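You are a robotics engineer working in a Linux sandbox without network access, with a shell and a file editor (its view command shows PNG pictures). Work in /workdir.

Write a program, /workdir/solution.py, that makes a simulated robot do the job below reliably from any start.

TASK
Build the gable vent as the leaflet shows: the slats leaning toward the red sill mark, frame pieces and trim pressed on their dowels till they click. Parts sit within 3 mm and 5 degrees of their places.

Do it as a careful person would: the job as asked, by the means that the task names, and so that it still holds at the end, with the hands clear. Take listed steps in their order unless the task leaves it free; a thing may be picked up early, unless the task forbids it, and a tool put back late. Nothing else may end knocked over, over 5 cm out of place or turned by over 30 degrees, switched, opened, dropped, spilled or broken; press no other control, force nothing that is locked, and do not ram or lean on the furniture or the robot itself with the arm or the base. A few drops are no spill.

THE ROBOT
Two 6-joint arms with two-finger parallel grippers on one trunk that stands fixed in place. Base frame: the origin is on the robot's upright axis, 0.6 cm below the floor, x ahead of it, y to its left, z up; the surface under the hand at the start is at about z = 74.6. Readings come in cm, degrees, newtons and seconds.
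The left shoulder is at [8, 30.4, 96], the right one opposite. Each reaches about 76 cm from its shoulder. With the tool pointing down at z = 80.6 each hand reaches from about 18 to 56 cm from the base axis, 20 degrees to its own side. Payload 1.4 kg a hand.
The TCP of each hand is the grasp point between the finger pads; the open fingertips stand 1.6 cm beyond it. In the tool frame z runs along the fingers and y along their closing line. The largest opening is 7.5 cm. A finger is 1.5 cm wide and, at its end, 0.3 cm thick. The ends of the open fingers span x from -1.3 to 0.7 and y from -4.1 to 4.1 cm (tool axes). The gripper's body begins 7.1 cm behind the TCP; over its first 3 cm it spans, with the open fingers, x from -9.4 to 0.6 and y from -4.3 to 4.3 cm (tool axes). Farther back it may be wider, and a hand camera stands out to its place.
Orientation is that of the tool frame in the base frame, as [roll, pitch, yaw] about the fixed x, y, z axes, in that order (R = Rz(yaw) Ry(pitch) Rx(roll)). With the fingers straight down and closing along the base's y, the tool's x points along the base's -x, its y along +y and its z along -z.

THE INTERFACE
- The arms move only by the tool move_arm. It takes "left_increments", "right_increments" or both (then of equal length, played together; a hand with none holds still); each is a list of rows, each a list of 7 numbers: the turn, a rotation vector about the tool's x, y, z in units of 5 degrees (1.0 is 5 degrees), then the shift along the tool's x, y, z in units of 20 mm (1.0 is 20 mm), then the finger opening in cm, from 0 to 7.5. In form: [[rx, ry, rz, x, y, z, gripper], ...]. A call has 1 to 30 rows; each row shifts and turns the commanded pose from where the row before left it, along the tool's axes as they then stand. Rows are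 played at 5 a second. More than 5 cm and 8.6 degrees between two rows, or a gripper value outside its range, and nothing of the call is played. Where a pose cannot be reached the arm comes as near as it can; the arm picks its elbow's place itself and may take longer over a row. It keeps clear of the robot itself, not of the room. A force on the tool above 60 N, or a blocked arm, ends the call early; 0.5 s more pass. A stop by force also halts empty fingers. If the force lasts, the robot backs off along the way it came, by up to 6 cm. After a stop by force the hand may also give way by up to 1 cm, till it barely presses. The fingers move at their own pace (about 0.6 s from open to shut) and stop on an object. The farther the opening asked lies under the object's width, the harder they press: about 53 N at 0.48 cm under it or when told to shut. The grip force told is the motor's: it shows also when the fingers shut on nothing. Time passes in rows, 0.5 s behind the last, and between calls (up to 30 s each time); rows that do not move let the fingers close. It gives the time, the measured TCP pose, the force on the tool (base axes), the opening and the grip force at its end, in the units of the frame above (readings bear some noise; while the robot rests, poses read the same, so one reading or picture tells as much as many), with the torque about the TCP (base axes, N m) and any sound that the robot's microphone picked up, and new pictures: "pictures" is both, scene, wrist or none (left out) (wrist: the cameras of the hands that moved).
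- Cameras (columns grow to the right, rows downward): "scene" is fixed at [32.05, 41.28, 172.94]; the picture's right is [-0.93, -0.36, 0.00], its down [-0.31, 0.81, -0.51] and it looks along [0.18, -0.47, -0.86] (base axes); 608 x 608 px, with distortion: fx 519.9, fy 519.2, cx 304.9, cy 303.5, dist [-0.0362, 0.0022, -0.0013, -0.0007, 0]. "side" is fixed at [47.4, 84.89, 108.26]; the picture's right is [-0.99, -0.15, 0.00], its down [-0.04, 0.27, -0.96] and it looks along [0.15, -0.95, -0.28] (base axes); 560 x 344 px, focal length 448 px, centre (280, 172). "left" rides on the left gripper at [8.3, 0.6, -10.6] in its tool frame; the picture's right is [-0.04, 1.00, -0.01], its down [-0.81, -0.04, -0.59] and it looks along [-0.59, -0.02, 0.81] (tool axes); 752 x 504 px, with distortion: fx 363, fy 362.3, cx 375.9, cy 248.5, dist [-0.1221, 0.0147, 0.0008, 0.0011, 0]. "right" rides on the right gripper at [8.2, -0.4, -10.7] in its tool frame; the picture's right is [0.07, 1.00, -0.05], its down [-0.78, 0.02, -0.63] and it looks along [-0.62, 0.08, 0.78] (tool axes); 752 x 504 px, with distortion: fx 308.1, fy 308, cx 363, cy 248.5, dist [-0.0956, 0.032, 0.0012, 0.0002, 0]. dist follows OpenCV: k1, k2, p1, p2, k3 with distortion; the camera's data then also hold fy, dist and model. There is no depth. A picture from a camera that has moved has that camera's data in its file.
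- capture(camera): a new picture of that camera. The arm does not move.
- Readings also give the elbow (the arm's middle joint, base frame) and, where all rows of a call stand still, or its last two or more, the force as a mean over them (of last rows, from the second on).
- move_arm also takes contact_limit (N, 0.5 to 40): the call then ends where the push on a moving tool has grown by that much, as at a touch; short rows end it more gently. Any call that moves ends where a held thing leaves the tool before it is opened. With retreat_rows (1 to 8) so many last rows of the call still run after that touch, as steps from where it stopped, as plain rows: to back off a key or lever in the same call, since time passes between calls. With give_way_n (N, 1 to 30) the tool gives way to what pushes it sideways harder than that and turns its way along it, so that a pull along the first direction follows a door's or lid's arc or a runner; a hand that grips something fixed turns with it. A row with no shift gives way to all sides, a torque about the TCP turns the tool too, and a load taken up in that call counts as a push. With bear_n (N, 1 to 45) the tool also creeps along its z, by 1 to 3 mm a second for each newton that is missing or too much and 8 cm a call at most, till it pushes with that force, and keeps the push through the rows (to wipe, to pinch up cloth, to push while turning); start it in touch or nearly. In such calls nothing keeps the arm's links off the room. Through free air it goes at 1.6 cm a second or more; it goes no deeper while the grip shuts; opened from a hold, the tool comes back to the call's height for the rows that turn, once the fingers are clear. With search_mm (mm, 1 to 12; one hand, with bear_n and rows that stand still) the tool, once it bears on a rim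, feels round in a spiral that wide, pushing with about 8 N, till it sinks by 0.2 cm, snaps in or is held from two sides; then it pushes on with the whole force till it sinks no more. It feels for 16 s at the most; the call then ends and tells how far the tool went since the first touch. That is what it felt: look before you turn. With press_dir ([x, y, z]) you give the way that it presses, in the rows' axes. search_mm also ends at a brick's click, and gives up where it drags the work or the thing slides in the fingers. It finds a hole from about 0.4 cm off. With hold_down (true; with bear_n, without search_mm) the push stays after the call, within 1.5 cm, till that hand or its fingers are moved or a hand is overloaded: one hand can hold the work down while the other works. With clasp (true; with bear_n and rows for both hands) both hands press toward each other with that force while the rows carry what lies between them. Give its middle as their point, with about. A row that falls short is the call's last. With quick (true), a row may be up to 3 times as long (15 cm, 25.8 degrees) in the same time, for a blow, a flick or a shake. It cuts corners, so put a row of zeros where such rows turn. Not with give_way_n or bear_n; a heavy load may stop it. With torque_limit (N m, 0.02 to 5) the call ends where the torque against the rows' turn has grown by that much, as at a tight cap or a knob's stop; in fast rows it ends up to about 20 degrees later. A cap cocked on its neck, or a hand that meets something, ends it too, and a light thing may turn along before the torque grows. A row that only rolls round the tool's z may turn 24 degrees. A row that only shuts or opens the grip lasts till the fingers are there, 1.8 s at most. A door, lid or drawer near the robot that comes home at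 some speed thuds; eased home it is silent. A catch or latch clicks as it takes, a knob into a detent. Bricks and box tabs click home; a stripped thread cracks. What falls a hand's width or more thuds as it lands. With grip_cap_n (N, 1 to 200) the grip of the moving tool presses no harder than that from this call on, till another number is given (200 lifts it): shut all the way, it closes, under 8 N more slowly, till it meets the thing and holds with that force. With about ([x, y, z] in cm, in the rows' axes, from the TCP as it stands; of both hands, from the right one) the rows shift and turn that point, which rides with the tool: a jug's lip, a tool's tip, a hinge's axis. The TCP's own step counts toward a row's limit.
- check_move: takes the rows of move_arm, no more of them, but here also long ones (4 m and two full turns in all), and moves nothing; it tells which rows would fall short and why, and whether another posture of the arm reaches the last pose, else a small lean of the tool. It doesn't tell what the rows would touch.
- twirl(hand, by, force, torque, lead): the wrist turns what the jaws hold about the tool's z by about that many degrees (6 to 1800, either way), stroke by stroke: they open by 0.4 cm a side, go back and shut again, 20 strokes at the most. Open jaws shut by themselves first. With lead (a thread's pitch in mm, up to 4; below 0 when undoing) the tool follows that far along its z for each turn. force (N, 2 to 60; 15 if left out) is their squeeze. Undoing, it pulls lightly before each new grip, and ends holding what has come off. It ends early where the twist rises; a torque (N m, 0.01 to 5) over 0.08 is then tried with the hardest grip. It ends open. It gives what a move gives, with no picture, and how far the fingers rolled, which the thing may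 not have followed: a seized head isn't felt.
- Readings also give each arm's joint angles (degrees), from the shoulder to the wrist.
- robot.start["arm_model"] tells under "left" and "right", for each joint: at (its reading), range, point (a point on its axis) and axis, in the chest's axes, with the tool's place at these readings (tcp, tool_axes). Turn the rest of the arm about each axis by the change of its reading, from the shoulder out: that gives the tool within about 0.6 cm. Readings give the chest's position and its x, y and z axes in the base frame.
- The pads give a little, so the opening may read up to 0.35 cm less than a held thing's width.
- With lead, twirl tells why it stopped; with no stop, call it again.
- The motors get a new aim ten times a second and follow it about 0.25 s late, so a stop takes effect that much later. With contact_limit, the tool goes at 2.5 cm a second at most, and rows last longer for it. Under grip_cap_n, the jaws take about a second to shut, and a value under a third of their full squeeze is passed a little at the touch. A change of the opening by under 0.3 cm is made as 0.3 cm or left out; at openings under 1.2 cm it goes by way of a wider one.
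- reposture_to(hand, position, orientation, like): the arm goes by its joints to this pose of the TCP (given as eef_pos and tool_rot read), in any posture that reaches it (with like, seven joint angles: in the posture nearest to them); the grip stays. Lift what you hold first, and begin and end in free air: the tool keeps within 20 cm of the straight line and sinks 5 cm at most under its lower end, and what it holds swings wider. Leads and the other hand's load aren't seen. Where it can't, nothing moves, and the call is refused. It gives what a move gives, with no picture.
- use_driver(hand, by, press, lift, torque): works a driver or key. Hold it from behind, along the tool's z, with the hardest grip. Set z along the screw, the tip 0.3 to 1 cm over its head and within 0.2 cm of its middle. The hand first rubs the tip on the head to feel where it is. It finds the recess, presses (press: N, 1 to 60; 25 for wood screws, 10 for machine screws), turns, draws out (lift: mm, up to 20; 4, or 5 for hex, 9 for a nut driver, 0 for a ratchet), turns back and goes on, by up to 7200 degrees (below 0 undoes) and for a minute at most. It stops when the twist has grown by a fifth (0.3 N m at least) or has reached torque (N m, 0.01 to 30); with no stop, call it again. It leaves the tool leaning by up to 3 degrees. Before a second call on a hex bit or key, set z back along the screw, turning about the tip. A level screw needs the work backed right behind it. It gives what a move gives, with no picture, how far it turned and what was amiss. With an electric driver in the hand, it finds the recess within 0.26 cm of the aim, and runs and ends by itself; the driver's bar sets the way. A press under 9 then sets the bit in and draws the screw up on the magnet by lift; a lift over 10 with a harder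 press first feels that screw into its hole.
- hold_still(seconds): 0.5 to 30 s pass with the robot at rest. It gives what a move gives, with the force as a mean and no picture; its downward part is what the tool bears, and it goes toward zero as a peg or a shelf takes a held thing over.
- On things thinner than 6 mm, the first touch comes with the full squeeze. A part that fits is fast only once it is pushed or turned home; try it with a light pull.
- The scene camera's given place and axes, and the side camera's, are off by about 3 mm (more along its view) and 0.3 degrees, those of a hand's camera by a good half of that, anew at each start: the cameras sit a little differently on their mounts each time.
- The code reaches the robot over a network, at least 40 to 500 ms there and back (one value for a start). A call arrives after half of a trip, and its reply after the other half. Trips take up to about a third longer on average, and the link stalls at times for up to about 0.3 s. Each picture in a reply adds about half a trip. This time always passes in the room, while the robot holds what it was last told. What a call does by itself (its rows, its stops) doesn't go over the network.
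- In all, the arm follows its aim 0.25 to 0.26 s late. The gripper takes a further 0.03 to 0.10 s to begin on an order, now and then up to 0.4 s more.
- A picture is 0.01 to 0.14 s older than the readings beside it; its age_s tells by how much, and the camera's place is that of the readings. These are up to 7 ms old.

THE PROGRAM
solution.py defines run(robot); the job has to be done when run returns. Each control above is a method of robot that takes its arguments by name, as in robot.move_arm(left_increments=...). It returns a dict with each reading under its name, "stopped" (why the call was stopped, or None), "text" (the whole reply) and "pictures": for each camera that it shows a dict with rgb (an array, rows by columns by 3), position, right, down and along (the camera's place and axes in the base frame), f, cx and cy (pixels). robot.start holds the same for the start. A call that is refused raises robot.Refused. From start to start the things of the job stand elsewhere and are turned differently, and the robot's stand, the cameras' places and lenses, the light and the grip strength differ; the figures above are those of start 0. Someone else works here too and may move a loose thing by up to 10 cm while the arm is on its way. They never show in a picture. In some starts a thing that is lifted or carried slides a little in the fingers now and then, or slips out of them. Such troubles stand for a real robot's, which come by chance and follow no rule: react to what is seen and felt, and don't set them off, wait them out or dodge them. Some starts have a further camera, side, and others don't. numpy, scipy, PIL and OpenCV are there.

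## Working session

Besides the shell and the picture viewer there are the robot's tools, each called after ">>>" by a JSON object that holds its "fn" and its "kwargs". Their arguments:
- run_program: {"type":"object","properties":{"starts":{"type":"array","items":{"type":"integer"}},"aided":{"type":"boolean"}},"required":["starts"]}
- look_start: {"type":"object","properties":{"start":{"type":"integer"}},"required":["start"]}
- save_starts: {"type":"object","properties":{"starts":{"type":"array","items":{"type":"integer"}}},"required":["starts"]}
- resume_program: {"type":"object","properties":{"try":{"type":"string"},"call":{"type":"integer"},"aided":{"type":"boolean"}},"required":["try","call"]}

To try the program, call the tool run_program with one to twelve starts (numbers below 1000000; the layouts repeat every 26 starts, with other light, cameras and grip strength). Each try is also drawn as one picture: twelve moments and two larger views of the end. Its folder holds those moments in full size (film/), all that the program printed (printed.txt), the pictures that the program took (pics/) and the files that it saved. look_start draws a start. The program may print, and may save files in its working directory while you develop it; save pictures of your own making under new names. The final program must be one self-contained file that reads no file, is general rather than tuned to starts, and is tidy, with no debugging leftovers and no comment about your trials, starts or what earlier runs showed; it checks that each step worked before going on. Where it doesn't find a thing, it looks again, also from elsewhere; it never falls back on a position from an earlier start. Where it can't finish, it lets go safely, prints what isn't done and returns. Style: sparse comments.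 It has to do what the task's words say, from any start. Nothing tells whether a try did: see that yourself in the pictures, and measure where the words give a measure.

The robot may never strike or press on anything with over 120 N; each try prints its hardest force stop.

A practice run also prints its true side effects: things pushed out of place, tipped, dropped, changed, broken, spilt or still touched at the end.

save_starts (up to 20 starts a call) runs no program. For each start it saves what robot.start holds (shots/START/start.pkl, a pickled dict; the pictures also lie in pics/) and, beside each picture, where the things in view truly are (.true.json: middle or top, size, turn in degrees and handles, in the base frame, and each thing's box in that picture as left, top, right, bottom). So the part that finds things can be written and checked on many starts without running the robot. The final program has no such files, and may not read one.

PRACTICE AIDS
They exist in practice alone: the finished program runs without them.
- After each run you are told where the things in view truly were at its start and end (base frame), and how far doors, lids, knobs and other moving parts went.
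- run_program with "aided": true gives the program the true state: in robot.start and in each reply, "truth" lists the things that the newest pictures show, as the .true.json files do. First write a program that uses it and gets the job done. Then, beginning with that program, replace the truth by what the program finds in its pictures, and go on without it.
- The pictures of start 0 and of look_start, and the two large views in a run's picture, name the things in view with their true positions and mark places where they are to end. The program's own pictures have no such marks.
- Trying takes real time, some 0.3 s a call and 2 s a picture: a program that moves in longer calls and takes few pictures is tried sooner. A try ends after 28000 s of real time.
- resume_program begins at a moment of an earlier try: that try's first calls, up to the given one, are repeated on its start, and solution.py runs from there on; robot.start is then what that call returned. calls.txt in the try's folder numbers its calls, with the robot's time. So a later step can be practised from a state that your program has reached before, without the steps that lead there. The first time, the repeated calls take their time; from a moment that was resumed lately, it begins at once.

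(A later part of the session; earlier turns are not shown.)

```bash
cd /workdir && cat src/g_plan.py
```

```text
# ---------------------------------------------------------------- planning

HARD, NO = 9.0, 40.0  # costs from which a seat is better brought nearer, and from which a thing can't be done
RANDOM = np.random.default_rng(0)
# A grasp's figures: which way round, place along the part, tilt, depth, gap beside the part, skew in yaw and in roll.
WAY, ALONG, TILT, DEPTH, GAP, YAW, ROLL = range(7)
FINGER_BALLS = [(0, 1.1, 0.65), (0, 0, 0.7), (-1.3, 0, 0.7), (-0.2, -1.5, 0.9), (-1.5, -1.5, 0.9), (-2.8, -1.5, 0.9),
                (-0.6, -3.3, 1.3), (-2.4, -3.3, 1.3), (-4.2, -3.3, 1.3), (-1.1, -5.5, 1.8), (-4.3, -5.5, 1.8),
                (-7.5, -5.5, 1.8)]
ROUGH_HAND = np.array([(x, k * (r - 0.45), z, r, k) for x, z, r in FINGER_BALLS for k in (-1, 1)]
                      + [(x, y, -7.8, 2.3, 0) for x, y in grid((-7.8, -4.4, -1), (-3.4, 0, 3.4))]
                      + [(*ball, 0) for ball in HAND_BALLS])
ROUGH_RADII = np.r_[ROUGH_HAND[:, 3], np.full(sum(len(c) for _, c in LIMBS), LIMB_RADIUS)]
SHY_RADII = ROUGH_RADII + 1.3 * (ROUGH_RADII == LIMB_RADIUS)  # the robot keeps its arms farther apart than they are thick
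SLIPPED = shift(0.3 * Z) @ turn("y", 6)  # how a grip may give while its part is worked in
LENS, GAZE = np.array([8.3, 0, -10.6]), np.array([-0.6, 0, 0.8])


def search(cheap, dear, low, high, count=3000, share=250, rounds=3, first=None, fixed=0):
    """Random search in a box. `dear` is only added for the samples that `cheap` ranks best. Best come first."""
    low, high = np.array(low, float), np.array(high, float)
    x = RANDOM.uniform(low, high, (count, len(low)))
    x = first(x) if first else x
    found, costs = x[:0], np.zeros(0)
    for k in range(rounds + 1):
        cost = in_batches(cheap, x, 500)
        best = np.argsort(cost + RANDOM.uniform(0, 6 if k == 0 else 20, len(x)))[:share]
        found, costs = np.vstack([found, x[best]]), np.r_[costs, cost[best] + in_batches(dear, x[best], 300)]
        order = np.argsort(costs)
        found, costs = found[order], costs[order]
        x = np.repeat(found[:20], share // 12, 0)
        steps = RANDOM.normal(size=x.shape) * (high - low) * 0.12 / 2 ** k * (RANDOM.random(x.shape) < 0.6)
        x[:, fixed:] = np.clip(x + steps, low, high)[:, fixed:]
    return found, costs


def shortage(value, least, weight):
    """A cost that grows as a margin shrinks, and forbids what is under the least."""
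    return np.where(value > least, weight / np.maximum(value, least), NO + weight / least + 2 * (least - value) / weight)


def strain(q):
    return shortage(slack(q), 2, 8) + (q[..., 4] / 70) ** 4


def crowding(gaps, weight=0.3):
    return (shortage(gaps, 0.06, weight) - weight / 3).sum(-1)


def grazing(tools):
    """The cost of a hand camera that looks level rather than down."""
    level = 1 + tools[..., 2, :3] @ GAZE
    return 2 * level + 5 * level ** 4


def rough_hand(tools, width):
    return apply(tools, ROUGH_HAND[:, :3] + np.multiply.outer(width, ROUGH_HAND[:, 4:] * Y) / 2)


def rough_arm(arm, q, width):
    return np.concatenate([rough_hand(arm.base @ forward(arm.side, q + arm.errors[0]), width), arm.limbs(q)], -2)


def ball_gap(a, b):
    square = (a * a).sum(-1)[..., None] + (b * b).sum(-1)[..., None, :] - 2 * a @ np.swapaxes(b, -1, -2)
    return (np.sqrt(np.maximum(square, 0)) - SHY_RADII[:a.shape[-2], None] - SHY_RADII[:b.shape[-2]]).min((-1, -2))


class Handle:
    """A bar to be gripped across its x from the side of its z; `pose` places it in its part."""

    def __init__(self, pose, half, weight=1.0):
        self.pose, self.half, self.weight = pose, half, weight

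    @classmethod
    def facing(cls, part, direction):
        pose = max(turn("y", (0, 90, 180, 270)), key=lambda T: T[:3, 2] @ direction)
        return cls(pose, abs(pose[:3, :3].T @ part.shape.half), part.shape.half.prod() / 30)

    def bounds(self, skew):
        high = np.array([1, self.half[1] - 1.2, 68, min(2 * self.half[2] - 0.1, 3.4), 1.3, 42 * skew, 30 * skew])
        low = -high
        low[[DEPTH, GAP]] = 0.35, 0.3
        return low, high

    def tools(self, x, skew=1):
        return (self.pose @ shift(x[:, [ALONG]] * Y + (self.half[2] - x[:, [DEPTH]]) * Z) @ turn("z", skew * x[:, YAW])
                @ turn("y", skew * x[:, ROLL]) @ turn("x", x[:, TILT]) @ turn("z", np.where(x[:, WAY] > 0, 90, -90))
                @ DOWN @ shift(-TIP * Z))

    def opening(self, x):
        yaw, roll = np.radians(abs(x[:, [YAW, ROLL]])).T
        return 2 * (self.half[0] / np.cos(yaw) + (0.8 + x[:, DEPTH]) * np.tan(yaw) + x[:, DEPTH] * np.sin(roll) + x[:, GAP])

    def closing_way(self, x, tools, width):
        """For each grasp and spot of the pads, the points passed in closing to this width."""
        across = np.linspace(width, self.opening(x), 8).T / 2
        points = np.hstack([across, -across])[:, None, :, None] * Y + PAD[:, None]
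        return apply(tools, points.reshape(len(x), -1, 3)).reshape(-1, 16, 3)

    def insecurity(self, x):
        bite = x[:, DEPTH] - self.half[0] * np.radians(abs(x[:, ROLL]))
        skew = abs(x[:, YAW]) * self.half[1] / 60 + abs(x[:, ROLL]) / 5 * max(self.half[0], 1)
        from_lens = box_distance(apply(inv(self.pose) @ self.tools(x), LENS[None])[:, 0], np.array([[0 * Z, self.half]]))
        from_end = self.half[1] - abs(x[:, ALONG]) - self.half[0] * np.tan(np.radians(abs(x[:, YAW])))
        return (shortage(bite, 0.3, 1.5) * (1 + self.weight * (x[:, ALONG] / 4) ** 2) + (x[:, TILT] / 60) ** 2
                + skew * (1 + 25 * ramp(from_end, 1.6, 0) ** 2)
                + (0.45 / x[:, GAP]) ** 2 + (5 / np.maximum(from_lens - 1.5, 0.5)) ** 2 + NO * (self.opening(x) > WIDEST))


def mostly_straight(x):
    x[:, [YAW, ROLL]] *= RANDOM.random((len(x), 2)) < 0.45
    return x


def varied(x, costs, count):
    """The best grasp of each sort."""
    sorts = np.c_[x[:, WAY] > 0, np.rint(x[:, ALONG] / 1.2), np.rint(x[:, TILT] / 18)]
    index = np.sort(np.unique(sorts, axis=0, return_index=True)[1])
    return index[costs[index] < NO][:count]


class Grasp:
    def __init__(self, arm, handle, x, cost):
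        self.arm, self.cost, self.width, self.up = arm, cost, 2 * handle.half[0], handle.pose[:3, 2]
        self.tool, self.squared = handle.tools(x[None])[0], handle.tools(x[None], 0)[0]
        self.opening, self.depth = min(handle.opening(x[None])[0], WIDEST), x[DEPTH] / np.cos(np.radians(x[TILT]))


class Planner:
    def __init__(self, world):
        self.world, self.failed_grasps, self.strokes = world, [], 0

    def picks(self, arm, part, handle, more_cheap=lambda x: 0, more_dear=lambda x: 0, skew=1):
        world, pose, others = self.world, part.pose, self.world.known(part)
        if part.kind == "slat" and abs(pose[2, 2]) > 0.9:  # a skew grip would wedge it in its rack
            skew = 0

        def cheap(x):
            tools = pose @ handle.tools(x)
            reach = np.maximum(*(strain(arm.solve_roughly(tools @ shift(-back * Z))) for back in (0, 5)))
            known_bad = sum(8 * np.exp(-norm(between(tool, tools) / (25, 25, 25, 4, 4, 4))) for tool in self.failed_grasps)
            return handle.insecurity(x) + reach + grazing(tools) / 2 + known_bad + more_cheap(x)

        def sweeping(x):
            """A part swings round in a skew grasp, and shoves what is in its way."""
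            level = x * (np.arange(7) != ROLL)
            tools = shift(0.4 * Z) @ pose @ handle.tools(level)
            hulls = [apply(tools @ inv(handle.tools(level, left)), part.shape.hull) for left in np.linspace(1, 0, 5)]
            gaps = np.array([world.clearance(hull, 0, others)[:, 1:] for hull in hulls[1:]])
            on_board = np.maximum.accumulate(((gaps < -0.05) & [b in world.boards for b in others]).any(2)).mean(0)
            return 7 * ramp(gaps[-1], -0.1, -0.7).sum(1) + (on_board * norm(hulls[-1] - hulls[0]).max(1) / 1.5) ** 3

        def catching(x):
            own, pads = world.stack(part), handle.closing_way(x, pose @ handle.tools(x, 0), 2 * handle.half[0] + 0.3)
            gaps = np.c_[world.clearance(handle.closing_way(x, pose @ handle.tools(x), 0.5), 0, world.known(*own))[:, 1:],
                         world.clearance(pads, 0, own)[:, 1:]]
            return 11 * np.sqrt(ramp(gaps.min(1), 0.08, -0.05).reshape(len(x), -1).sum(1))

        def dear(x):
            tools = pose @ handle.tools(x)
            return (crowding(world.hand_clearance(tools, handle.opening(x), [part, *others])) + more_dear(x) + catching(x)
                    + crowding(world.hand_clearance(tools @ shift(-6 * Z), WIDEST, [])) + (sweeping(x) if skew else 0))

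        return search(cheap, dear, *handle.bounds(skew), count=6000, rounds=4, first=mostly_straight)

    def seatings(self, arm, part, seat, grips):
        """For grips in the part's axes: the cost of reaching the seat the better way round, and which way that is."""
        poses = self.world.seat_pose(seat) @ part.shape.flips[:2]
        tools = poses[:, None] @ grips
        up, threaded = poses[0, :3, 2], part.kind in ("rail", "short trim")
        above, out = (2 * part.shape.half[2] + 2) * up, unit((poses[0, :3, 3] - shoulder(arm.side)) * (1, 1, 0))
        steps = (-1.5 * up, above + (0.4 + threaded) * X, above + (1.4 + threaded) * out)
        low, high, stretched = (strain(arm.solve_roughly(shift(step) @ tools)) for step in steps)
        cost = np.maximum(low, high) + 4 * (stretched > NO)
        pad = apply(grips, [[0, 0, 0.6]])[:, 0]
        tilt = np.degrees(np.arccos(np.clip(-grips[:, 2, 2], -1, 1)))
        awkward = (tilt / 35) ** 2 + (pad[:, 1] / part.shape.half[1] * 4) ** 2 + NO * (abs(grips[:, 0, 1]) < 0.98)
        return cost.min(0) + awkward + grazing(grips), cost.argmin(0)

    def room_at_seat(self, part, seat, grips, flips):
        """The cost of the hand's room at the seat, and how far above it a slat is better let go."""
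        heights, left_to_press = (np.arange(0, 3.1, 0.6), 0) if part.kind == "slat" else (np.zeros(1), 0.3)
        tools = [self.world.seat_pose(seat) @ shift(up * Z) @ part.shape.flips[flips] @ grips for up in heights + left_to_press]
        width, things = 2 * part.shape.half[0] + 0.7, self.world.known(part)
        cost = np.array([crowding(self.world.hand_clearance(t, width, things)) for t in tools]) + heights[:, None]
        return cost.min(0), heights[cost.argmin(0)]

    def seating(self, arm, seat):
        """For the part as it is held: the cost of seating it, its way round, and the height at which to let go."""
        part, grips = arm.held, inv(arm.held.local)[None]
        reach, flips = self.seatings(arm, part, seat, grips)
        room, heights = self.room_at_seat(part, seat, grips, flips)
        return reach[0] + 1.4 * room[0], part.shape.flips[flips[0]], heights[0]

    def seating_cost(self, arm, part, seat, handle):
        def cheap(x):
            return self.seatings(arm, part, seat, handle.tools(x, 0))[0]

        def dear(x):
            grips = handle.tools(x, 0) @ SLIPPED
            return self.room_at_seat(part, seat, grips, self.seatings(arm, part, seat, grips)[1])[0]
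        return cheap, dear

    def first_grasp(self, part, seat):
        """The best way to take a part up, be it carried straight to its seat or handed over."""
        handle, options = Handle.facing(part, part.pose[2, :3]), []
        arms = [a for a in self.world.arms.values() if norm((part.middle - shoulder(a.side))[:2]) < 66 + part.shape.half[1]]
        upright = handle.pose[2, 2] > 0.9
        for arm in arms if upright else ():
            reach, room = self.seating_cost(arm, part, seat, handle)
            x, costs = self.picks(arm, part, handle, reach, room)
            options.append(Grasp(arm, handle, x[0], costs[0] + np.clip(1.5 * (reach(x[:1])[0] - 7), 0, 8)))
        if min([o.cost for o in options], default=NO) < 13:
            arms = []
        for arm, urge in itertools.product(arms, {0, upright / 6}):
            def aside(x):  # a grasp at one end that leans away leaves room for the other hand
                return urge * x[:, ALONG] / handle.half[1] * x[:, TILT]

            x, costs = self.picks(arm, part, handle, aside)
            costs -= aside(x)
            index = varied(x, costs, 50)
            if len(index):
                k, _, taking = self.handover(arm, part, seat, handle.tools(x[index], 0), 2 * handle.half[0], costs[index])
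                options.append(Grasp(arm, handle, x[index[k]], min(taking.cost + 2, costs[index[k]] / 4 + 0.7 * NO)))
        return min(options, key=lambda o: o.cost, default=None)

    def handover(self, giver, part, seat, grips, width, grip_costs):
        """Which of the giver's grips, the part's pose between the hands, and the other hand's grasp."""
        world, taker, handle = self.world, self.world.other(giver), Handle.facing(part, Z)
        (reach, room), (givers_reach, _) = (self.seating_cost(arm, part, seat, handle) for arm in (taker, giver))
        low, high = handle.bounds(0)
        low[GAP] = high[GAP] = 1.0

        def seat_or_pass_back(x):
            return handle.insecurity(x) + np.minimum(reach(x), 12 + np.clip(givers_reach(x).min(), 3, 11))

        x, costs = search(seat_or_pass_back, room, low, high, count=6000, share=1000, rounds=0)
        index = varied(x, np.minimum(costs, NO - 1), 70)
        x, costs, takes = x[index], costs[index], handle.tools(x[index])
        hands = rough_hand(takes, handle.opening(x))
        pairs = np.array([shortage(ball_gap(hand, hands), 0.9, 4) for hand in rough_hand(grips, width)])
        pairs += np.add.outer(grip_costs, costs)
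        first, second = np.unravel_index(np.argsort(pairs, axis=None)[:120], pairs.shape)
        wrists = [apply(T, [[-4.4, 0, -22]])[:, 0] for T in (grips[first], takes[second])]
        left = unit(wrists[0] - wrists[1]) * SIDE[giver.side]
        ahead = unit(np.cross(left, wrists[0] + wrists[1]))
        level = shift(0 * left)
        level[:, :3, :3] = np.stack([ahead, left, np.cross(ahead, left)], 1)

        def unpack(y):
            k = y[:, 0].astype(int)
            poses = shift(y[:, 1:4]) @ turn("z", y[:, 4]) @ turn("x", y[:, 5]) @ turn("y", y[:, 6]) @ level[k]
            return k, poses, giver.solve_roughly(poses @ grips[first[k]]), taker.solve_roughly(poses @ takes[second[k]])

        def cheap(y):
            k, poses, giving, taking = unpack(y)
            backed = [arm.solve_roughly(poses @ grip @ shift(-6 * Z))
                      for arm, grip in ((giver, grips[first[k]]), (taker, takes[second[k]]))]
            return (pairs[first[k], second[k]] + sum(map(strain, (giving, taking, *backed))) + (y[:, 3] - world.table) / 10
                    + 4 * ramp(world.inland(y[:, 1:4]), 14, 2))

        def dear(y):
            _, poses, giving, taking = unpack(y)
            arms, things = [rough_arm(giver, giving, width), rough_arm(taker, taking, 5)], world.known(part)
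            gaps = [world.clearance(balls, ROUGH_RADII + 1.5, things) for balls in arms]
            gaps.append(world.clearance(apply(poses, part.shape.hull), 1.5, things))
< truncated lines 268-303 >
...      arm = min(world.arms.values(), key=lambda a: norm(shoulder(a.side) - part.middle))
        grips = top.tools(grid((-1, 1), [0], range(-60, 61, 10), [0.5], [1], (-12, 0, 12), (-8, 0, 8)))
        for end, bearing, length in grid((-1, 1), range(-105, 106, 15), (3, 6, 9, 12)):
            place = apply(top.pose, top.half * (0, end, 1) - (0, 1.5 * end, 0.1))
            point, drawn = apply(part.pose, place), np.linspace(0, length, 12)
            direction = turn("z", heading(end * part.pose[:2, 1]) + bearing)[:3, 0]
            trailing = 2 * np.degrees(np.arctan(np.tan(np.radians(bearing / 2)) * np.exp(-drawn / top.half[1] / 1.6)))
            way = shift(point + np.outer(drawn, direction)) @ turn("z", bearing - trailing) @ shift(-point) @ part.pose
            gaps = world.clearance(apply(way, part.shape.hull), 0, world.known(part))
            shove = length * np.maximum.accumulate((gaps < np.minimum(gaps[0], 0) - 0.15).any(1)).mean()
            cost = (1 + self.strokes) * shove ** 3 + length / 3 + NO * (world.inland(way[-1, :3, 3]) < 5) + RANDOM.uniform(0, 2)
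            reach = strain(arm.solve_roughly(shift(2 * X + 5 * Z) @ way[-1] @ grips)).min()
            options.append((cost + reach, cost, place, length * direction, way[-1]))

        def outcome(option):
            _, cost, place, stroke, pose = option
            part.local = here @ inv(part.pose) @ pose
            cost += self.picks(arm, part, top)[1][0]
            part.local = here
            pressing = self.pressing(apply(part.pose, place), 4, stroke)[0]
            return cost + pressing + 3 * NO * (pressing >= NO)

        self.strokes += 1
        return min(sorted(options, key=lambda o: o[0])[:10], key=outcome)[2:4]

    def resting_place(self, arm):
        """A pose of the hand in which it can let go of its part, just above the table."""
        world, part = self.world, arm.held
        grip, things = inv(part.local), world.known(part)

        def unpack(x):
            poses = turn("z", x[:, 3]) @ turn("y", 90 * x[:, 0].astype(int))
            poses[:, :3, 3] = np.c_[x[:, 1], x[:, 2] * SIDE[arm.side], world.table + 0.5 + abs(poses[:, 2, :3]) @ part.shape.half]
            return poses

        def cheap(x):
            reach = sum(strain(arm.solve_roughly(shift(up * Z) @ unpack(x) @ grip)) for up in (0, 8))
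            return reach + shortage(world.inland(unpack(x)[:, :3, 3]), 7, 20) + norm(x[:, 1:3] - (42, 30)) / 10

        def dear(x):
            return (crowding(world.clearance(apply(unpack(x), part.shape.hull), 0, things))
                    + crowding(world.hand_clearance(unpack(x) @ grip, arm.width + 1.5, things)))

        return unpack(search(cheap, dear, (0, 25, 8, -180), (3.99, 60, 58, 180), 12000, fixed=1)[0][:1])[0] @ grip

    def side_room(self, poses):
        """How far the frame's outline stays from all that lies on the table."""
        frame = self.world.frame
        points = np.vstack([apply(b.pose, b.shape.hull) for b in self.world.known(frame) if b.parent is None] + [0 * Z])
        points = points[np.unique(np.rint(1.5 * points[:, :2]), axis=0, return_index=True)[1]]

        def room(some):
            out = abs(apply(inv(some), points[abs(points[:, 1]) < 40]))
            return np.maximum(out[..., 0] - frame.shape.half[0], out[..., 1] - frame.shape.half[1]).min(-1, initial=4)
        return in_batches(room, poses, 300)

    def spot_cost(self, poses, seats):
        """How hard it is to fill the seats in turn with the frame at these poses, or to move it on where one is out of reach."""
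        world, each = self.world, []
        x, bulk = np.zeros((14, 7)), np.vstack([HAND_BALLS[1:4], grid((-8.8, 0), (-4.2, 4.2), [-7.4], [1.3])])
        x[:, [WAY, TILT, DEPTH]] = [(way, way * tilt, 1) for way in (-1, 1) for tilt in range(-24, 49, 12)]
        for seat in seats:
            parts = [p for p in world.known() if p.kind == seat.kind and not p.fixed]
            half, costs = world.shapes[seat.kind].half, []
            grips = seat.local(world.size) @ Handle(shift((2 * half[2] + 2) * Z), half).tools(x)
            balls = apply(poses[:, None] @ grips, bulk[:, :3])
            cramped = shortage((box_distance(balls, TRUNK[:1]) - bulk[:, 3]).min(2) - 3, 0.3, 3)
            for arm in world.arms.values():
                far_side = sum(p.middle[1] * SIDE[arm.side] for p in parts) < 0
                reach = strain(arm.solve_roughly(shift(X) @ poses[:, None] @ grips))
                costs.append((reach + cramped + abs(x[:, TILT] / 20) ** 3 + grazing(grips)).min(1) + 3 * far_side)
            middles = apply(poses, world.size * seat.place[None])[:, 0, :2]
            stretch = np.min([norm(middles - shoulder(side)[:2]) for side in SIDE], 0) * (seat.kind != "slat")
            holes = world.inland(apply(poses @ seat.local(world.size), world.shapes[seat.kind].holes))
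            backing = np.c_[holes, 2 * (world.inland(poses[:, :3, 3]) - 4)].min(1)
            each.append((np.min(costs, 0) + shortage(backing, 0.8, 2.5)) / 2 + (np.maximum(stretch - 50, 0) / 3.5) ** 2)
        first, later = each[0], np.array(each)[1:]
        put_off = np.maximum.accumulate(later > HARD)
        return first + 4 * np.maximum(first - HARD / 2, 0) + np.where(put_off, 4.5, later).sum(0) + 8 * put_off.any(0)

    def frame_way(self, seats, margin):
        """Poses that lead the frame between its neighbours to a spot that is better by a margin, if there is one."""
        world, frame = self.world, self.world.frame

        def unpack(cells):
            moves = (cells - start) * (2, 1, 7.5)
            return shift(frame.middle + moves * (1, 1, 0)) @ turn("z", heading(frame.pose[:2, 0]) + moves[:, 2])

        start, size = np.array([22, 30, 28]), (31, 61, 57)
        cells = grid(*(range(1, n - 1) for n in size)).astype(int)
        places = frame.middle[:2] + (cells - start)[:, :2] * (2, 1)
        cells = cells[(world.inland(places) > 5) & (abs(places[:, 1]) < max(abs(frame.middle[1]) + 2, 22))]
        corners = apply(unpack(cells), CORNERS[::2] * frame.shape.half)[..., 0]
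        cells = cells[(corners.max(1) < world.farthest) & (corners.min(1) > 15)]
        room = self.side_room(unpack(cells))
        toll, length = np.full((2, *size), 1e6)
        toll[tuple(cells.T)] = np.interp(room, (-2.3, -2.2, 0.3, 0.8, 1.2, 2), (1e6, 200, 100, 25, 4, 0))
        steps = grid(*[(-1, 0, 1)] * 3).astype(int)
        length[tuple(start)], strides = 0, norm(steps * (2, 1, 2))
        for _ in range(70):
            length = np.minimum(length, grey_erosion(length, structure=-strides.reshape(3, 3, 3)) + toll)
        costs = length[tuple(cells.T)] / 25 + shortage(room, 0.5, 3)
        index = np.flatnonzero((costs < 2 * NO) & (unpack(cells)[:, 0, 3] < 58))
        index = index[np.argsort(costs[index] * RANDOM.random(len(index)))[:4000]]
        if not len(index):
            return []
        costs = costs[index] + in_batches(lambda poses: self.spot_cost(poses, seats), unpack(cells[index]), 500)
        if costs.min() + margin > self.spot_cost(frame.pose[None], seats)[0]:
            return []
        way = [cells[index[costs.argmin()]]]
        while (way[-1] != start).any():
            way.append(way[-1] + steps[np.argmin(length[tuple((way[-1] + steps).T)] + 0.99 * strides)])
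        way = np.array(way[::-1], float)
        for _ in range(2):
            way[1:-1] = (way[:-2] + way[1:-1] + way[2:]) / 3
        return unpack(way)

    def frame_grasp(self, way):
        """The grasp on the frame or a piece of it that goes farthest along a way, and that part of the way."""
        world, frame = self.world, self.world.frame
        handles = [Handle(shift(centre) @ turn("z", 90 * (half[0] > half[1])), np.r_[np.sort(half[:2]), half[2]])
                   for centre, half in frame.shape.boxes[1:]]
        handles += [Handle(part.local, part.shape.half) for part in world.parts if part.fixed and part.kind != "slat"]
        things, options = world.known(*world.stack(frame)), []
        for handle, arm in itertools.product(handles, world.arms.values()):
            def reached(poses, grips):
                return np.all([slack(arm.solve_roughly(shift(up * Z) @ poses @ grips)) > 3 for up in (0, 3)], 0)

            def undone(good):
                left = 1 - np.cumprod(good, 0).mean(0)
                return 20 * left + 5 * (left > 0)

            some = way[np.linspace(1, len(way) - 1, 5).astype(int), None]
            x, costs = self.picks(arm, frame, handle, lambda x: undone(reached(some, handle.tools(x))), skew=0)
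            for k in varied(x, costs, 15):
                grasp = Grasp(arm, handle, x[k], costs[k])
                good = reached(way, grasp.tool) & (world.hand_clearance(way @ grasp.tool, grasp.opening, things).min(1) > 0.05)
                cost = grasp.cost - undone(reached(some[:, 0], grasp.tool)) + undone(good)
                options.append((cost, grasp, way[:np.cumprod(good).sum()]))
        return min((o for o in options if len(o[2]) > 1), key=lambda o: o[0], default=(NO, None, []))[1:]

    def path_gaps(self, arm, q, width):
        """Along postures: the least gap to the surroundings, and to the other arm."""
        world, other = self.world, self.world.other(arm)
        things = [body for body in world.known() if body is not arm.held and (not arm.held or body.parent is not arm.held)]
        balls, others = rough_arm(arm, q, width), rough_arm(other, other.q, other.width)
        gaps, between_arms = world.clearance(balls, ROUGH_RADII, things).min(1), ball_gap(balls, others)
        if arm.held:
            poses = arm.tool(q) @ arm.held.local
            gaps = np.minimum(gaps, world.clearance(apply(poses, arm.held.shape.hull), 0, things).min(1))
            load = box_distance(apply(inv(poses), others), arm.held.shape.boxes) - ROUGH_RADII
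            between_arms = np.minimum(between_arms, load.min(1))
        return gaps, between_arms

    def route(self, arm, goal, width):
        """Postures to pass on the way to a goal, and whether that way is safe."""
        ends = np.array([arm.q, goal])
        tools = arm.tool(ends)
        end_gaps = np.minimum(*self.path_gaps(arm, ends, width))

        def danger(stops):
            q = np.vstack([joint_steps(arm.side, a, b, 2.0, 7.0) for a, b in zip([arm.q, *stops], stops)])
            from_ends = norm(rough_hand(arm.tool(q), 0)[:, None] - rough_hand(tools, 0)).max(-1)
            wanted = np.minimum((end_gaps - 0.3 + 0.12 * from_ends).min(1), 2.5)
            return (wanted - np.minimum(*self.path_gaps(arm, q, width))).max()

        count = 400
        steps = RANDOM.uniform((-6, -5, -1), (4, 5, 14), (count, 2, 3)) * RANDOM.choice((0, 0.5, 1), (count, 2, 1))
        vias = arm.solve(shift(steps) @ tools @ shift(-norm(steps)[..., None] * RANDOM.random((count, 2, 1)) * Z))
        high = (arm.q + goal) / 2 + RANDOM.uniform((-15, -40, -35, -25, -20, -20), (15, 0, 15, 25, 20, 20), (count, 6))
        ways = [[a, *([m] if k % 2 else []), b, goal] for k, ((a, b), m) in enumerate(zip(vias, high))]
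        ways = [way for way in ways if slack(np.array(way)).min() > min(1, slack(ends).min() - 0.5)]
        ways.sort(key=lambda way: norm(np.diff([arm.q, *way], axis=0) * (1, 1, 1, 0.5, 0.5, 0.3)).sum())
        best = np.inf, [goal]
        for way in [[goal]] + ways[::4] + ways[1::2]:
            best = min(best, (danger(way), way), key=lambda pair: pair[0])
            if best[0] <= 0:
                break
        return best[1], best[0] < 0.3

    def viewpoint(self, arm, points, normals, headroom, seen, postures):
        """A posture that best adds to what is `seen` of points with these normals, clear of the other arm's postures."""
        world, lens, middle = self.world, arm.lens, points.mean(0)
        other = world.other(arm)
        others = rough_arm(other, np.array([other.q, *postures]), other.width)
        lens.pose, things = np.eye(4), world.known(arm.held)
        upward = np.degrees(np.arctan(0.2 * lens.size[1] / lens.focal[1]))

        def unpack(x):
            eyes = shift(middle) @ turn("z", x[:, 0]) @ turn("y", 90 + x[:, 1]) @ shift(-x[:, [2]] * Z)
            cameras = eyes @ turn("z", x[:, 3]) @ turn("x", x[:, 4] - upward) @ turn("y", x[:, 5])
            return cameras, arm.solve_roughly(cameras @ inv(arm.camera.local))

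        def sharpness(cameras, hidden=False):
            rays = cameras[:, None, :3, 3] - points
            gain = lens.free(lens.project(apply(inv(cameras), points)), 15) * 25 / np.maximum(norm(rays), 17)
            gain = gain * np.maximum((unit(rays) * normals).sum(-1), 0) ** 2
            if hidden:
                offsets = others[len(others) // 2] - points[:, None]
                along = np.clip(np.einsum("pbk,npk->npb", offsets, unit(rays)), 0, norm(rays)[..., None])
                gain = gain * ((offsets ** 2).sum(-1) - along ** 2 > (ROUGH_RADII + 0.5) ** 2).all(-1)
            return np.maximum(gain, seen)

        def blindness(gain):
            return 30 * (1 - np.sqrt(gain).mean(1))

        def cheap(x):
            cameras, q = unpack(x)
            hands = rough_hand(cameras @ inv(arm.camera.local), WIDEST)[:, ::6]
            cramped = ((hands[..., 2].min(1) < world.table + headroom) | (cameras[:, 0, 3] < TRUNK[0, 1, 0])
                       | (norm(hands[:, :, None] - others[0, ::3]).min((1, 2)) < 7))
            cost = strain(q) + 30 + abs(q - arm.q).max(1) / 120 + NO * cramped
            cost[cost < 45] += blindness(sharpness(cameras[cost < 45])) - 30
            return cost

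        def dear(x):
            cameras, q = unpack(x)
            balls = rough_arm(arm, q, WIDEST)
            return (blindness(sharpness(cameras, True)) - blindness(sharpness(cameras))
                    + shortage(ball_gap(balls[:, None], others).min(1), 2, 6)
                    + crowding(world.clearance(balls, ROUGH_RADII + 2.5, things).min(1, keepdims=True))
                    + shortage((balls[..., 2] - ROUGH_RADII).min(1) - world.table - headroom, 0.1, 0.3))

        for count, share in ((9000, 100), (20000, 1200)):
            x, costs = search(cheap, dear, (-180, 15, 15, -180, -12, -25), (180, 90, 48, 180, 12, 25), count, share)
            cameras, q = unpack(x[:1])
            gain = sharpness(cameras, True)
            if costs[0] < 12 + blindness(gain):
                break
        return (q[0], gain[0]) if costs[0] < NO + blindness(gain) else (None, seen)


def joint_steps(side, a, b, cm, degrees):
    """Postures from a to b, so close that the tool moves no more than this between two."""
    count = 1
    while True:
        q = np.linspace(a, b, count + 1)
        poses = forward(side, q)
        far, turned = apart(poses[:-1], poses[1:])
        excess = max(far.max() / cm, turned.max() / degrees, abs(b - a).max() / count / degrees / 1.3)
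        if excess <= 1:
            return q[1:]
        count = int(count * excess) + 1
```

```bash
cd /workdir && grep -n "" runs/044_start292/log.txt | wc -l; awk '/^ *7[3-9][0-9] |^ *80[0-9] /' runs/044_start292/log.txt | head -5; head -c 1500 runs/044_start292/log.txt; cat lb
```

```text
939
730  see l ri75/192 fr58/77 LO86/128 
730  see r fr64/125 LO84/174 [ 0.07 -0.   -0.08 -0.03  0.01  0.02]
730  press   
735   see r ri80/147 fr38/94 le31/36 LO69/144 [-0.01  0.51  0.01 -0.    0.01  0.01]
737   settle 0.08/0.12 in 1
  0 survey 
  4  see s  
  6  see s fr74/102 
  9  see l fr72/315 
 13  see r fr73/272 
 17  see l fr63/59 
 20  see l fr70/263 
 23  see l fr64/63 
 26  see l fr51/65 
 30  see r fr63/45 
 33  see r fr64/84 
 36  see r fr60/36 
 39  see r fr77/103 
 40  take_stock 
 40   see s fr74/102 
 40   see l fr72/315 
 40   see r fr73/272 
 40   see l fr61/59 
 40   see l fr70/263 
 40   see l fr64/63 
 40   see l fr52/65 
 40   see r fr65/45 
 40   see r fr64/84 
 40   see r fr75/39 
 40   see r fr75/102 
 40   see s bo46/126 fr75/102 bo56/101 
 40   see l fr72/315 bo66/123 
 40   see r fr73/272 bo67/102 
 40   see l bo73/148 fr63/59 
 40   see l fr69/263 bo51/162 
 40   see l bo49/133 fr64/63 
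 40   see l bo64/209 fr52/65 
 40   see r bo64/139 fr63/46 
 40   see r bo65/146 fr64/85 
 40   see r bo65/134 fr78/39 
 40   see r bo55/136 fr76/102 
 40   see s bo47/119 fr74/102 
 40   see l fr72/315 bo65/124 
 40   see r fr73/272 bo68/103 
 40   see l bo79/137 fr63/59 
 40   see l bo57/147 fr70/264 
 40   see l ri63/137 bo52/122 fr64/63 
 40   see l bo71/187 ri58/132 fr61/50 
 40   see r bo64/139 fr64/46 
 40   see r bo64/145 fr63/85 
 40   see r bo65/134 fr78/39 
 40   see r bo55/135 fr76/102 
 40   see s bo48/118 fr75/102 
 40   see l fr73/315 bo65/124 
 40   see r bo66/102 fr73/272 
 40   see l bo78/137 fr63/59 
 40   see l bo56/150 fr70/263 
 40   see l ri62/138 bo52/122 fr64/63 
 40   see l bo71/187 ri58/132 fr61/50 
 40   see r bo65/134 fr64/45 
 40   see r bo65/145 fr64/85 
 40   se#!/bin/bash
# brief log of the newest run: seats, mishaps
n=${1:-$(ls /workdir/runs | tail -1 | cut -c1-3)}
for d in /workdir/runs/${n}_start${2:-*}; do python3 - $d ${3:-9} <<'P'
import sys,re
o='== '+sys.argv[1].split('/')[-1];n=0;lim=int(sys.argv[2])
for l in open(sys.argv[1]+'/log.txt'):
    w=l.split()
    if len(w)<2: continue
    if w[1]=='CHECKPOINT': o+=f' {w[0]}:'+''.join(x[:2] for x in w[2:])
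    elif w[1]=='FRAME': o+='('+w[2]+')'
    elif w[1]=='offs': o+='.'
    elif w[1]=='close_on': o+='<'+l.split('G(')[1][0]+l.split(' c')[-1].split('.')[0]
    elif w[1]=='press': o+='p'
    elif w[1]=='TRACE': o+='T' if w[2]=='True' else 't'
    elif w[1]=='found': o+='f'
    elif w[1]=='set_down': o+='v'
    elif w[1]=='END': o+=f' END{w[0]}'
    elif 'heard' in l: o+='!' if 'snap' in l else '['+l.split(':',1)[1].strip()+']'
    elif w[1]=='!!' and ('out of reach' in l or 'stop' in l): pass
    elif w[1] in('MISHAP','PRINT','CRASH','!!') or not w[0].isdigit() or 'NONE' in l:
        n+=1;o+=' BUILT' if 'is built' in l else '\n  '+' '.join(w).replace('MISHAP ','')[-150:]+' |' if n<lim or w[1]!='MISHAP' else 'M'
print(o)
P
done
```

```bash
cd /workdir && awk '$1>=744 && $1<=830' runs/044_start292/log.txt | cut -c1-220 | head -90; ./lb 044 292 6; cat mv.py
```

```text
746  see l LO0/0 
746  see r ri80/160 fr53/86 LO75/139 [ 0.12 -0.11 -0.02 -0.05  0.01  0.02]
746 truth ([37.0, -10.1, 81.7], 111.0, 0) ([33.8, -1.9, 75.9], 111.0, 0)
746 CHECKPOINT right trim
746 survey 
749  see s bo58/107 
752  see l ri65/114 fr72/97 bo78/180 
755  see l bo80/166 lo85/137 fr73/46 
758  see l bo80/141 lo88/119 
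761  see l bo83/127 lo78/120 fr45/89 
765  see r bo78/114 fr70/47 
768  see r bo79/110 fr60/56 
771  see r bo49/212 fr73/80 
774  see r bo81/135 
775  take_stock 
775   see s bo57/107 
775   see l ri66/114 fr70/98 bo77/180 
775   see l bo80/166 lo85/137 fr74/46 
775   see l bo80/141 lo88/119 
775   see l bo83/127 lo78/120 fr45/89 
775   see r bo78/114 fr71/47 
775   see r bo79/110 fr60/56 
775   see r bo49/212 fr72/80 
775   see r bo81/135 
775 bring_frame 
775  frame_grasp  -> G(r c2.6 [ 1.  -0.7 -1.9  1.4  1.3  0.   0. ])  42.8s
775  close_on frame@[34 -2 75] G(r c2.6 [ 1.  -0.7 -1.9  1.4  1.3  0.   0. ])
779   see r ri64/147 lo85/114 FR49/43 
779   see s bo69/133 lo42/33 FR35/69 [ 0.04 -0.03  0.14  0.08  0.   -0.01]
779   MISHAP the frame isn't where it should be
779 survey 
780  adrift 1 [ 1.23 -0.07 -0.47  0.47 -1.94 -0.3 ] [-19. -35.  20. -45.  -2.  -0.]
782  see s bo56/107 
786  see l ri70/141 lo51/131 fr76/75 
789  see l ri53/198 fr68/156 lo58/131 sh29/47 
793  see r lo82/200 fr76/81 
796  see r lo75/220 fr63/85 bo74/111 
797  take_stock 
797   see s bo57/106 
797   see l ri70/141 lo51/131 fr76/75 
797   see l ri53/198 fr68/156 lo58/131 sh29/45 
797   see r lo82/201 fr76/81 
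797   see r lo76/219 fr63/87 bo74/111 
797 bring_frame 
797  frame_grasp  -> G(r c2.6 [ 0.1 -0.5 -0.4  1.4  1.3  0.   0. ])  42.0s
797  close_on frame@[34 -2 75] G(r c2.6 [ 0.1 -0.5 -0.4  1.4  1.3  0.   0. ])
801   see r ri46/146 lo84/111 FR54/40 
801   see s bo69/133 lo42/33 FR35/69 [ 0.    0.   -0.01  0.03  0.01 -0.01]
801   MISHAP the frame isn't where it should be
801 survey 
804  see s bo48/107 
807  see l lo63/139 ri73/124 ra60/103 fr61/69 bo70/143 
810  see l lo68/147 ri65/122 fr71/45 
814  see r lo78/181 fr78/102 
817  see r ri65/112 lo83/101 fr50/98 
818  take_stock 
818   see s bo57/107 
818   see l lo62/139 ri73/124 ra60/103 fr62/69 bo71/144 
818   see l lo68/146 ri65/122 fr71/45 
818   see r lo79/181 fr78/102 
818   see r ri65/112 lo83/101 fr50/98 
818 bring_frame 
818  frame_grasp  -> G(r c2.6 [ 0.5 -0.5 -1.5  1.4  1.3  0.   0. ])  42.7s
818  close_on frame@[34 -2 75] G(r c2.6 [ 0.5 -0.5 -1.5  1.4  1.3  0.   0. ])
822   see r ri69/146 lo82/112 FR59/43 
822   see s bo69/133 lo42/36 FR34/71 [ 0.06 -0.02  0.02  0.03  0.01  0.01]
822   MISHAP the frame isn't where it should be
822 survey 
823  adrift 1 [ 0.77 -0.37 -0.44  0.56 -1.78 -0.3 ] [-19. -36.  20. -45.  -2.  -0.]
825  see s bo52/107 
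829  see l ri71/129 fr68/77 
== 044_start292 40:su<r5(40,-0,89)<r10..p! 108:rija<r18<l7..p! 178:hera<r4...p! 238:sira<r17...p! 304:sl5<r8.. 344:sl4<l1(36,0,90)<r9.. 431:sl3<l1(33,0,92)<l10.t. 517:sl2<l2<l2<l2(34,-2,111)<l13.. 632:sl1<r20<l16.. 694:letr<l4..p! 746:ritr<r2
  779 the frame isn't where it should be |<r2
  801 the frame isn't where it should be |<r2
  822 the frame isn't where it should be |<r2
  844 the frame isn't where it should be |<r2
  865 the frame isn't where it should be |<r2M<r2M<r2Mf<r2M<r2M<r2M<r2M<r2M<r2M<r2M<r2M
  1125 PRINT Stopping: the frame isn't where it should be |
  1126 PRINT Not done: right trim, head trim, sill trim | END1126
# mv.py RUN START name from to: the true places of the things of that name, whenever they change
from dv import *
import sys
R=rec(f'runs/{sys.argv[1]}_start{sys.argv[2]}');last=None
for c,n,k,r in R:
    if int(sys.argv[4])<=c<=int(sys.argv[5]):
        s=[(*np.round(t['centre'],1).tolist(),round(t['yaw'])) for t in r.get('truth') or [] if sys.argv[3] in t['name']]
        if s and s!=last: print(c,n,s);last=s
        elif s and n=='capture': print(c,'same',end='; ')
print()
```

```bash
cd /workdir && cat src/h_motion.py src/i_survey.py
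```

```text
# ---------------------------------------------------------------- moving and looking


class Mishap(Exception):
    """A step didn't go as planned; `place` is where to look."""

    def __init__(self, what, place=None):
        super().__init__(what)
        self.place = place


class Halt(Mishap):
    """The robot ended a move early."""


class Rig:
    def __init__(self, robot):
        self.robot, self.world = robot, World(robot.start)
        self.planner, self.arms = Planner(self.world), self.world.arms
        self.reply, self.clicked = robot.start, False

    def take(self, reply):
        self.reply = reply
        self.clicked |= any(sound in str(reply.get("heard")) for sound in ("snap", "click"))
        for side, arm in self.arms.items():
            arm.q, arm.width = inverse(side, read_pose(reply, side)), reply[side + "_width"]
            arm.visit(arm.q)

    def play(self, arm, aims, rest=1, **options):
        """Sends the arm's aim through these postures, one row each unless a step is too long for that."""
        aims = [arm.aim, *(np.clip(aim, JOINT_LOW, JOINT_HIGH) for aim in aims)]
        aims = np.vstack([arm.aim, *(joint_steps(arm.side, a, b, 4.8, 8.4) for a, b in zip(aims, aims[1:])),
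                          *[aims[-1]] * rest])
        poses = forward(arm.side, aims)
        steps = between(np.eye(4), inv(poses[:-1]) @ poses[1:]) / (5, 5, 5, 2, 2, 2)
        rows = np.c_[steps.round(7), np.full(len(steps), arm.opening)].tolist()
        for k in range(0, len(rows), 30):
            self.take(self.robot.move_arm(**{arm.side + "_increments": rows[k:k + 30]}, **options))
            arm.aim = aims[:k + 31][-1]
            trouble = self.reply["stopped"] or next((v for k, v in self.reply.items() if "out of reach" in k), None)
            if trouble:
                arm.aim, arm.goal, arm.droop = arm.q, arm.q, np.zeros(6)
            for hand in self.arms.values():
                if hand.held and hand.width < hand.clasp / 2:
                    part, hand.held = hand.held, None
                    part.forget()
                    raise Mishap(f"the {part.kind} slipped out of the fingers", hand.pose[:3, 3])
            if trouble:
                raise Halt(f"the {arm.side} arm was stopped: {trouble}", arm.pose[:3, 3])

    def follow(self, arm, path):
        """Moves through free air, and learns from where the joints come to rest."""
        arm.unsettle(False)
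        self.play(arm, arm.lead(np.array(path), arm.q))
        arm.droop = np.clip(arm.droop + 0.6 * np.clip(path[-1] - arm.q, -2, 2), -2.5, 2.5)

    def push(self, arm, tools, forces, point):
        """Goes through poses while exerting these forces at a point, which is given in tool axes."""
        path = arm.solve(np.array(tools))
        gives = [arm.give(q, force, apply(forward(arm.side, q), point)) for q, force in zip(path + arm.errors[0], forces)]
        arm.unsettle(True)
        self.play(arm, arm.lead(path, arm.goal) + gives)

    def travel(self, arm, goal):
        width = arm.width if arm.held else max(arm.width, arm.opening)
        stops, safe = self.planner.route(arm, goal, width)
        other = self.world.other(arm)
        if not safe and not other.held and abs(other.q - other.rest).max() > 5:
            self.go_through(other, self.planner.route(other, other.rest, other.width)[0])
            stops, safe = self.planner.route(arm, goal, width)
        if not safe:
            raise Mishap(f"no free way for the {arm.side} arm")
        self.go_through(arm, stops)

    def go_through(self, arm, stops):
        path = []
        for a, b in zip([arm.q, *stops], stops):
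            if abs(b - a).max() > 0.3 or b is stops[-1]:
                near = b + (a - b) * min(0.5, 2.5 / (abs(b - a).max() + 1e-9))
                path += [*joint_steps(arm.side, a, near, 3.2, 7), (near + b) / 2, b]
        self.follow(arm, path)
        aim = arm.q + arm.lag + arm.weight(arm.q)
        if abs(aim - arm.aim).max() > 2.2:  # the robot has changed its commanded pose, as it does after falling short
            arm.aim, arm.goal, arm.droop = aim, arm.q, np.zeros(6)
            self.follow(arm, path[-1:])

    def glide(self, arm, tool, cm=1.0):
        path = arm.solve(line(arm.pose, tool, cm, 4))
        if slack(path).min() < min(-1, slack(arm.q) - 1):
            raise Mishap(f"out of the {arm.side} arm's reach")
        self.follow(arm, path)

    def settle(self, arm, tool, tolerance, points=((0, 0, TIP),), loose=np.zeros(3), tries=6):
        """Corrects till the points, in tool axes, are where they should be; along `loose` it matters less."""
        droop = arm.droop
        for k in range(tries + 1):
            off = apply(arm.pose, points) - apply(tool, points)
            error = norm(off - 0.6 * np.outer(off @ loose, loose)).max()
            blocked = k >= min(3, tries) and norm(off).max() > 0.45
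            if blocked or k == tries > 3 and error > 2 * tolerance:
                arm.droop = droop
            if blocked or error < tolerance or k == tries:
                return error
            self.glide(arm, tool)

    def grip(self, arm, opening, **options):
        arm.opening = float(np.clip(opening, 0, WIDEST))
        self.play(arm, [], 2, **options)

    def look(self, *cameras, focus=None):
        self.take(self.robot.hold_still(seconds=0.5))
        views = [self.world.view(name, self.robot.capture(camera=name)["pictures"][name]) for name in cameras]
        self.world.study(views, focus)
        return views

    def park(self, *arms):
        for arm in arms or self.arms.values():
            if arm.held:
                self.travel(arm, arm.solve(shift(8 * Z) @ self.planner.resting_place(arm)))
            elif abs(arm.q - arm.rest).max() > 5:
                self.travel(arm, arm.rest)

    def watch(self, arm, points, normals, headroom, seen=0, postures=()):
        q, better = self.planner.viewpoint(arm, points, normals, headroom, seen, postures)
        stops, safe = ([], False) if q is None else self.planner.route(arm, q, WIDEST)
        if not safe:
            return seen
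        arm.opening = WIDEST
        with contextlib.suppress(Halt):
            self.go_through(arm, stops)
        return better


# ---------------------------------------------------------------- keeping track of the things

SLANTS = unit(np.array([(-1, 0, 1.5), (0, 1, 1.5), (0, -1, 1.5), (1, 0, 1.5)]))
SEEN = 0.43
SEARCHES = [(["frame"], 0.5), (["board"], 0.3), (["left jamb", "right jamb"], 0.56), (["slat"], 0.56), (["long trim"], 0.56),
            (["rail"], 0.56), (["short trim"], 0.56)]


def evidence(bodies, views):
    return sum((view.met.get(body, 0) for view in views for body in bodies), np.zeros((2, 2)))


def gone(bodies, views):
    met = evidence(bodies, views)
    return met[0, 1] > 25 and agreement(met) < SEEN


class Surveyor(Rig):
    surveyed = False

    def tour(self, points, count):
        """Pictures of points from all sides, so many by each free hand."""
        normals, points = np.tile(SLANTS, (len(points), 1)), np.repeat(points, len(SLANTS), 0)
        views, seen, free = [], np.zeros(len(points)), [arm for arm in self.arms.values() if not arm.held]
        for arm in free:
            own = points[:, 1] * SIDE[arm.side] > (points[:, 1] * SIDE[arm.side]).max() - 130 / len(free)
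            for _ in range(count):
                seen[own] = self.watch(arm, points[own], normals[own], 15, seen[own])
                views += self.look(arm.side)
            self.park(arm)
        return views

    def find_frame(self):
        world = self.world
        for attempt in range(6):
            for view in self.tour(self.table_points(), 1) if attempt > 3 else self.look("scene"):
                Finder(world, [view]).find(["frame"], 0.42)
            if world.frame.local is not None:
                return
            for arm in self.arms.values():
                self.travel(arm, arm.rest + (RANDOM.uniform(-35, 35), 0, 0, 0, 0, 0))
        raise Mishap("the frame is nowhere to be seen")

    def table_points(self):
        return grid(range(26, 75, 8), range(-64, 65, 8), [self.world.table + 2])

    def mistrust(self, place):
        """Allows that the loose things round a place have been nudged."""
        for body in self.world.known(self.world.frame):
            if body.parent is None and norm((body.middle - place)[:2]) < 45:
                body.doubt((0, 0, 2), (0.7, 0.7, 0), np.eye(4))

    def survey(self, near=None):
        """Looks round a place, and over the whole table if that isn't enough, for all that has no place or has left it."""
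        world, views = self.world, []
        self.park()
        if world.frame.local is None:
            self.find_frame()
            views += self.look("scene") + self.tour(apply(world.frame.pose, world.frame.shape.dowels * 1.3), 1)
            world.balance_colours(views)
        else:
            views += self.look("scene")
        if near is not None:
            self.mistrust(near)
            views += self.tour(near * (1, 1, 0) + grid((-10, 0, 10), (-10, 0, 10), [world.table + 2]), 2)
            self.take_stock(views)
        for again in (False, True):
            if near is None and not again or any(body.local is None for body in (world.frame, *world.parts)):
                self.take_stock(views[:3] + self.tour(self.table_points(), 4))
        self.surveyed = True

    def trace_on_table(self, base, views):
        moves = grid(*[range(-12, 13, 4)] * 2, range(-30, 31, 15))
        starts = shift(moves * (1, 1, 0)) @ base.pose @ turn("z", moves[:, 2])
        return self.world.trace(views, base, starts, 0.52, (0.1, 0.1, 5), (1.5, 1.5, 0.1))

    def take_stock(self, views):
        world, frame = self.world, self.world.frame
        world.balance_colours(views)
        if frame.local is not None and len(world.stack(frame)) > 1 and gone(world.stack(frame), views):
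            if not any(self.trace_on_table(frame, [view]) for view in views[:4]):
                raise Mishap("the vent isn't where it was")
        for body in world.known():
            loose = not body.fixed and not isinstance(body.parent, Arm) and len(world.stack(body)) == 1
            double = any(other.kind == body.kind and norm(other.middle - body.middle) < 0.6 for other in world.known(body))
            if loose and (double or gone([body], views)):
                body.forget()
        finder = Finder(world, views)
        world.study(views)
        for slanted in (False, True):
            for kinds, least in SEARCHES:
                if finder.find(kinds, least - 0.08 * slanted, slanted):
                    world.study(views)
        for body in world.known():
            world.set_right(views, body)
        if frame.local is None:
            raise Mishap("the frame is nowhere to be seen")
        world.set_sill(views)
        if world.edge is None:
            world.edge = finder.table_edge()
        world.farthest = max(world.farthest, *(apply(b.pose, b.shape.hull)[:, 0].max() + 2 for b in world.known()))

    def confirm(self, body, *cameras):
        views = self.look(*cameras, focus=body)
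        grade = agreement(evidence([body], views))
        if isinstance(body.parent, Arm) and grade < SEEN + 0.08:
            hand, slips = body.parent.pose, grid((-3, -1.5, 0, 1.5, 3), range(-45, 46, 15), (0, 1.2))
            starts = hand @ shift(slips * Z) @ turn("y", slips[:, 1]) @ body.local @ shift(slips[:, :1] * Y)
            if self.world.trace(views, body, starts, max(grade + 0.14, SEEN + 0.04), (1.5, 6, 1.5), (0.6, 0.15, 0.6), hand):
                views = self.look(*cameras, focus=body)
        if agreement(evidence([body], views)) < SEEN:
            raise Mishap(f"the {body.kind} isn't where it should be", body.middle)
        if self.world.set_right(views, body):
            raise Mishap(f"the {body.kind} is the other way up", body.middle)
        return views
```

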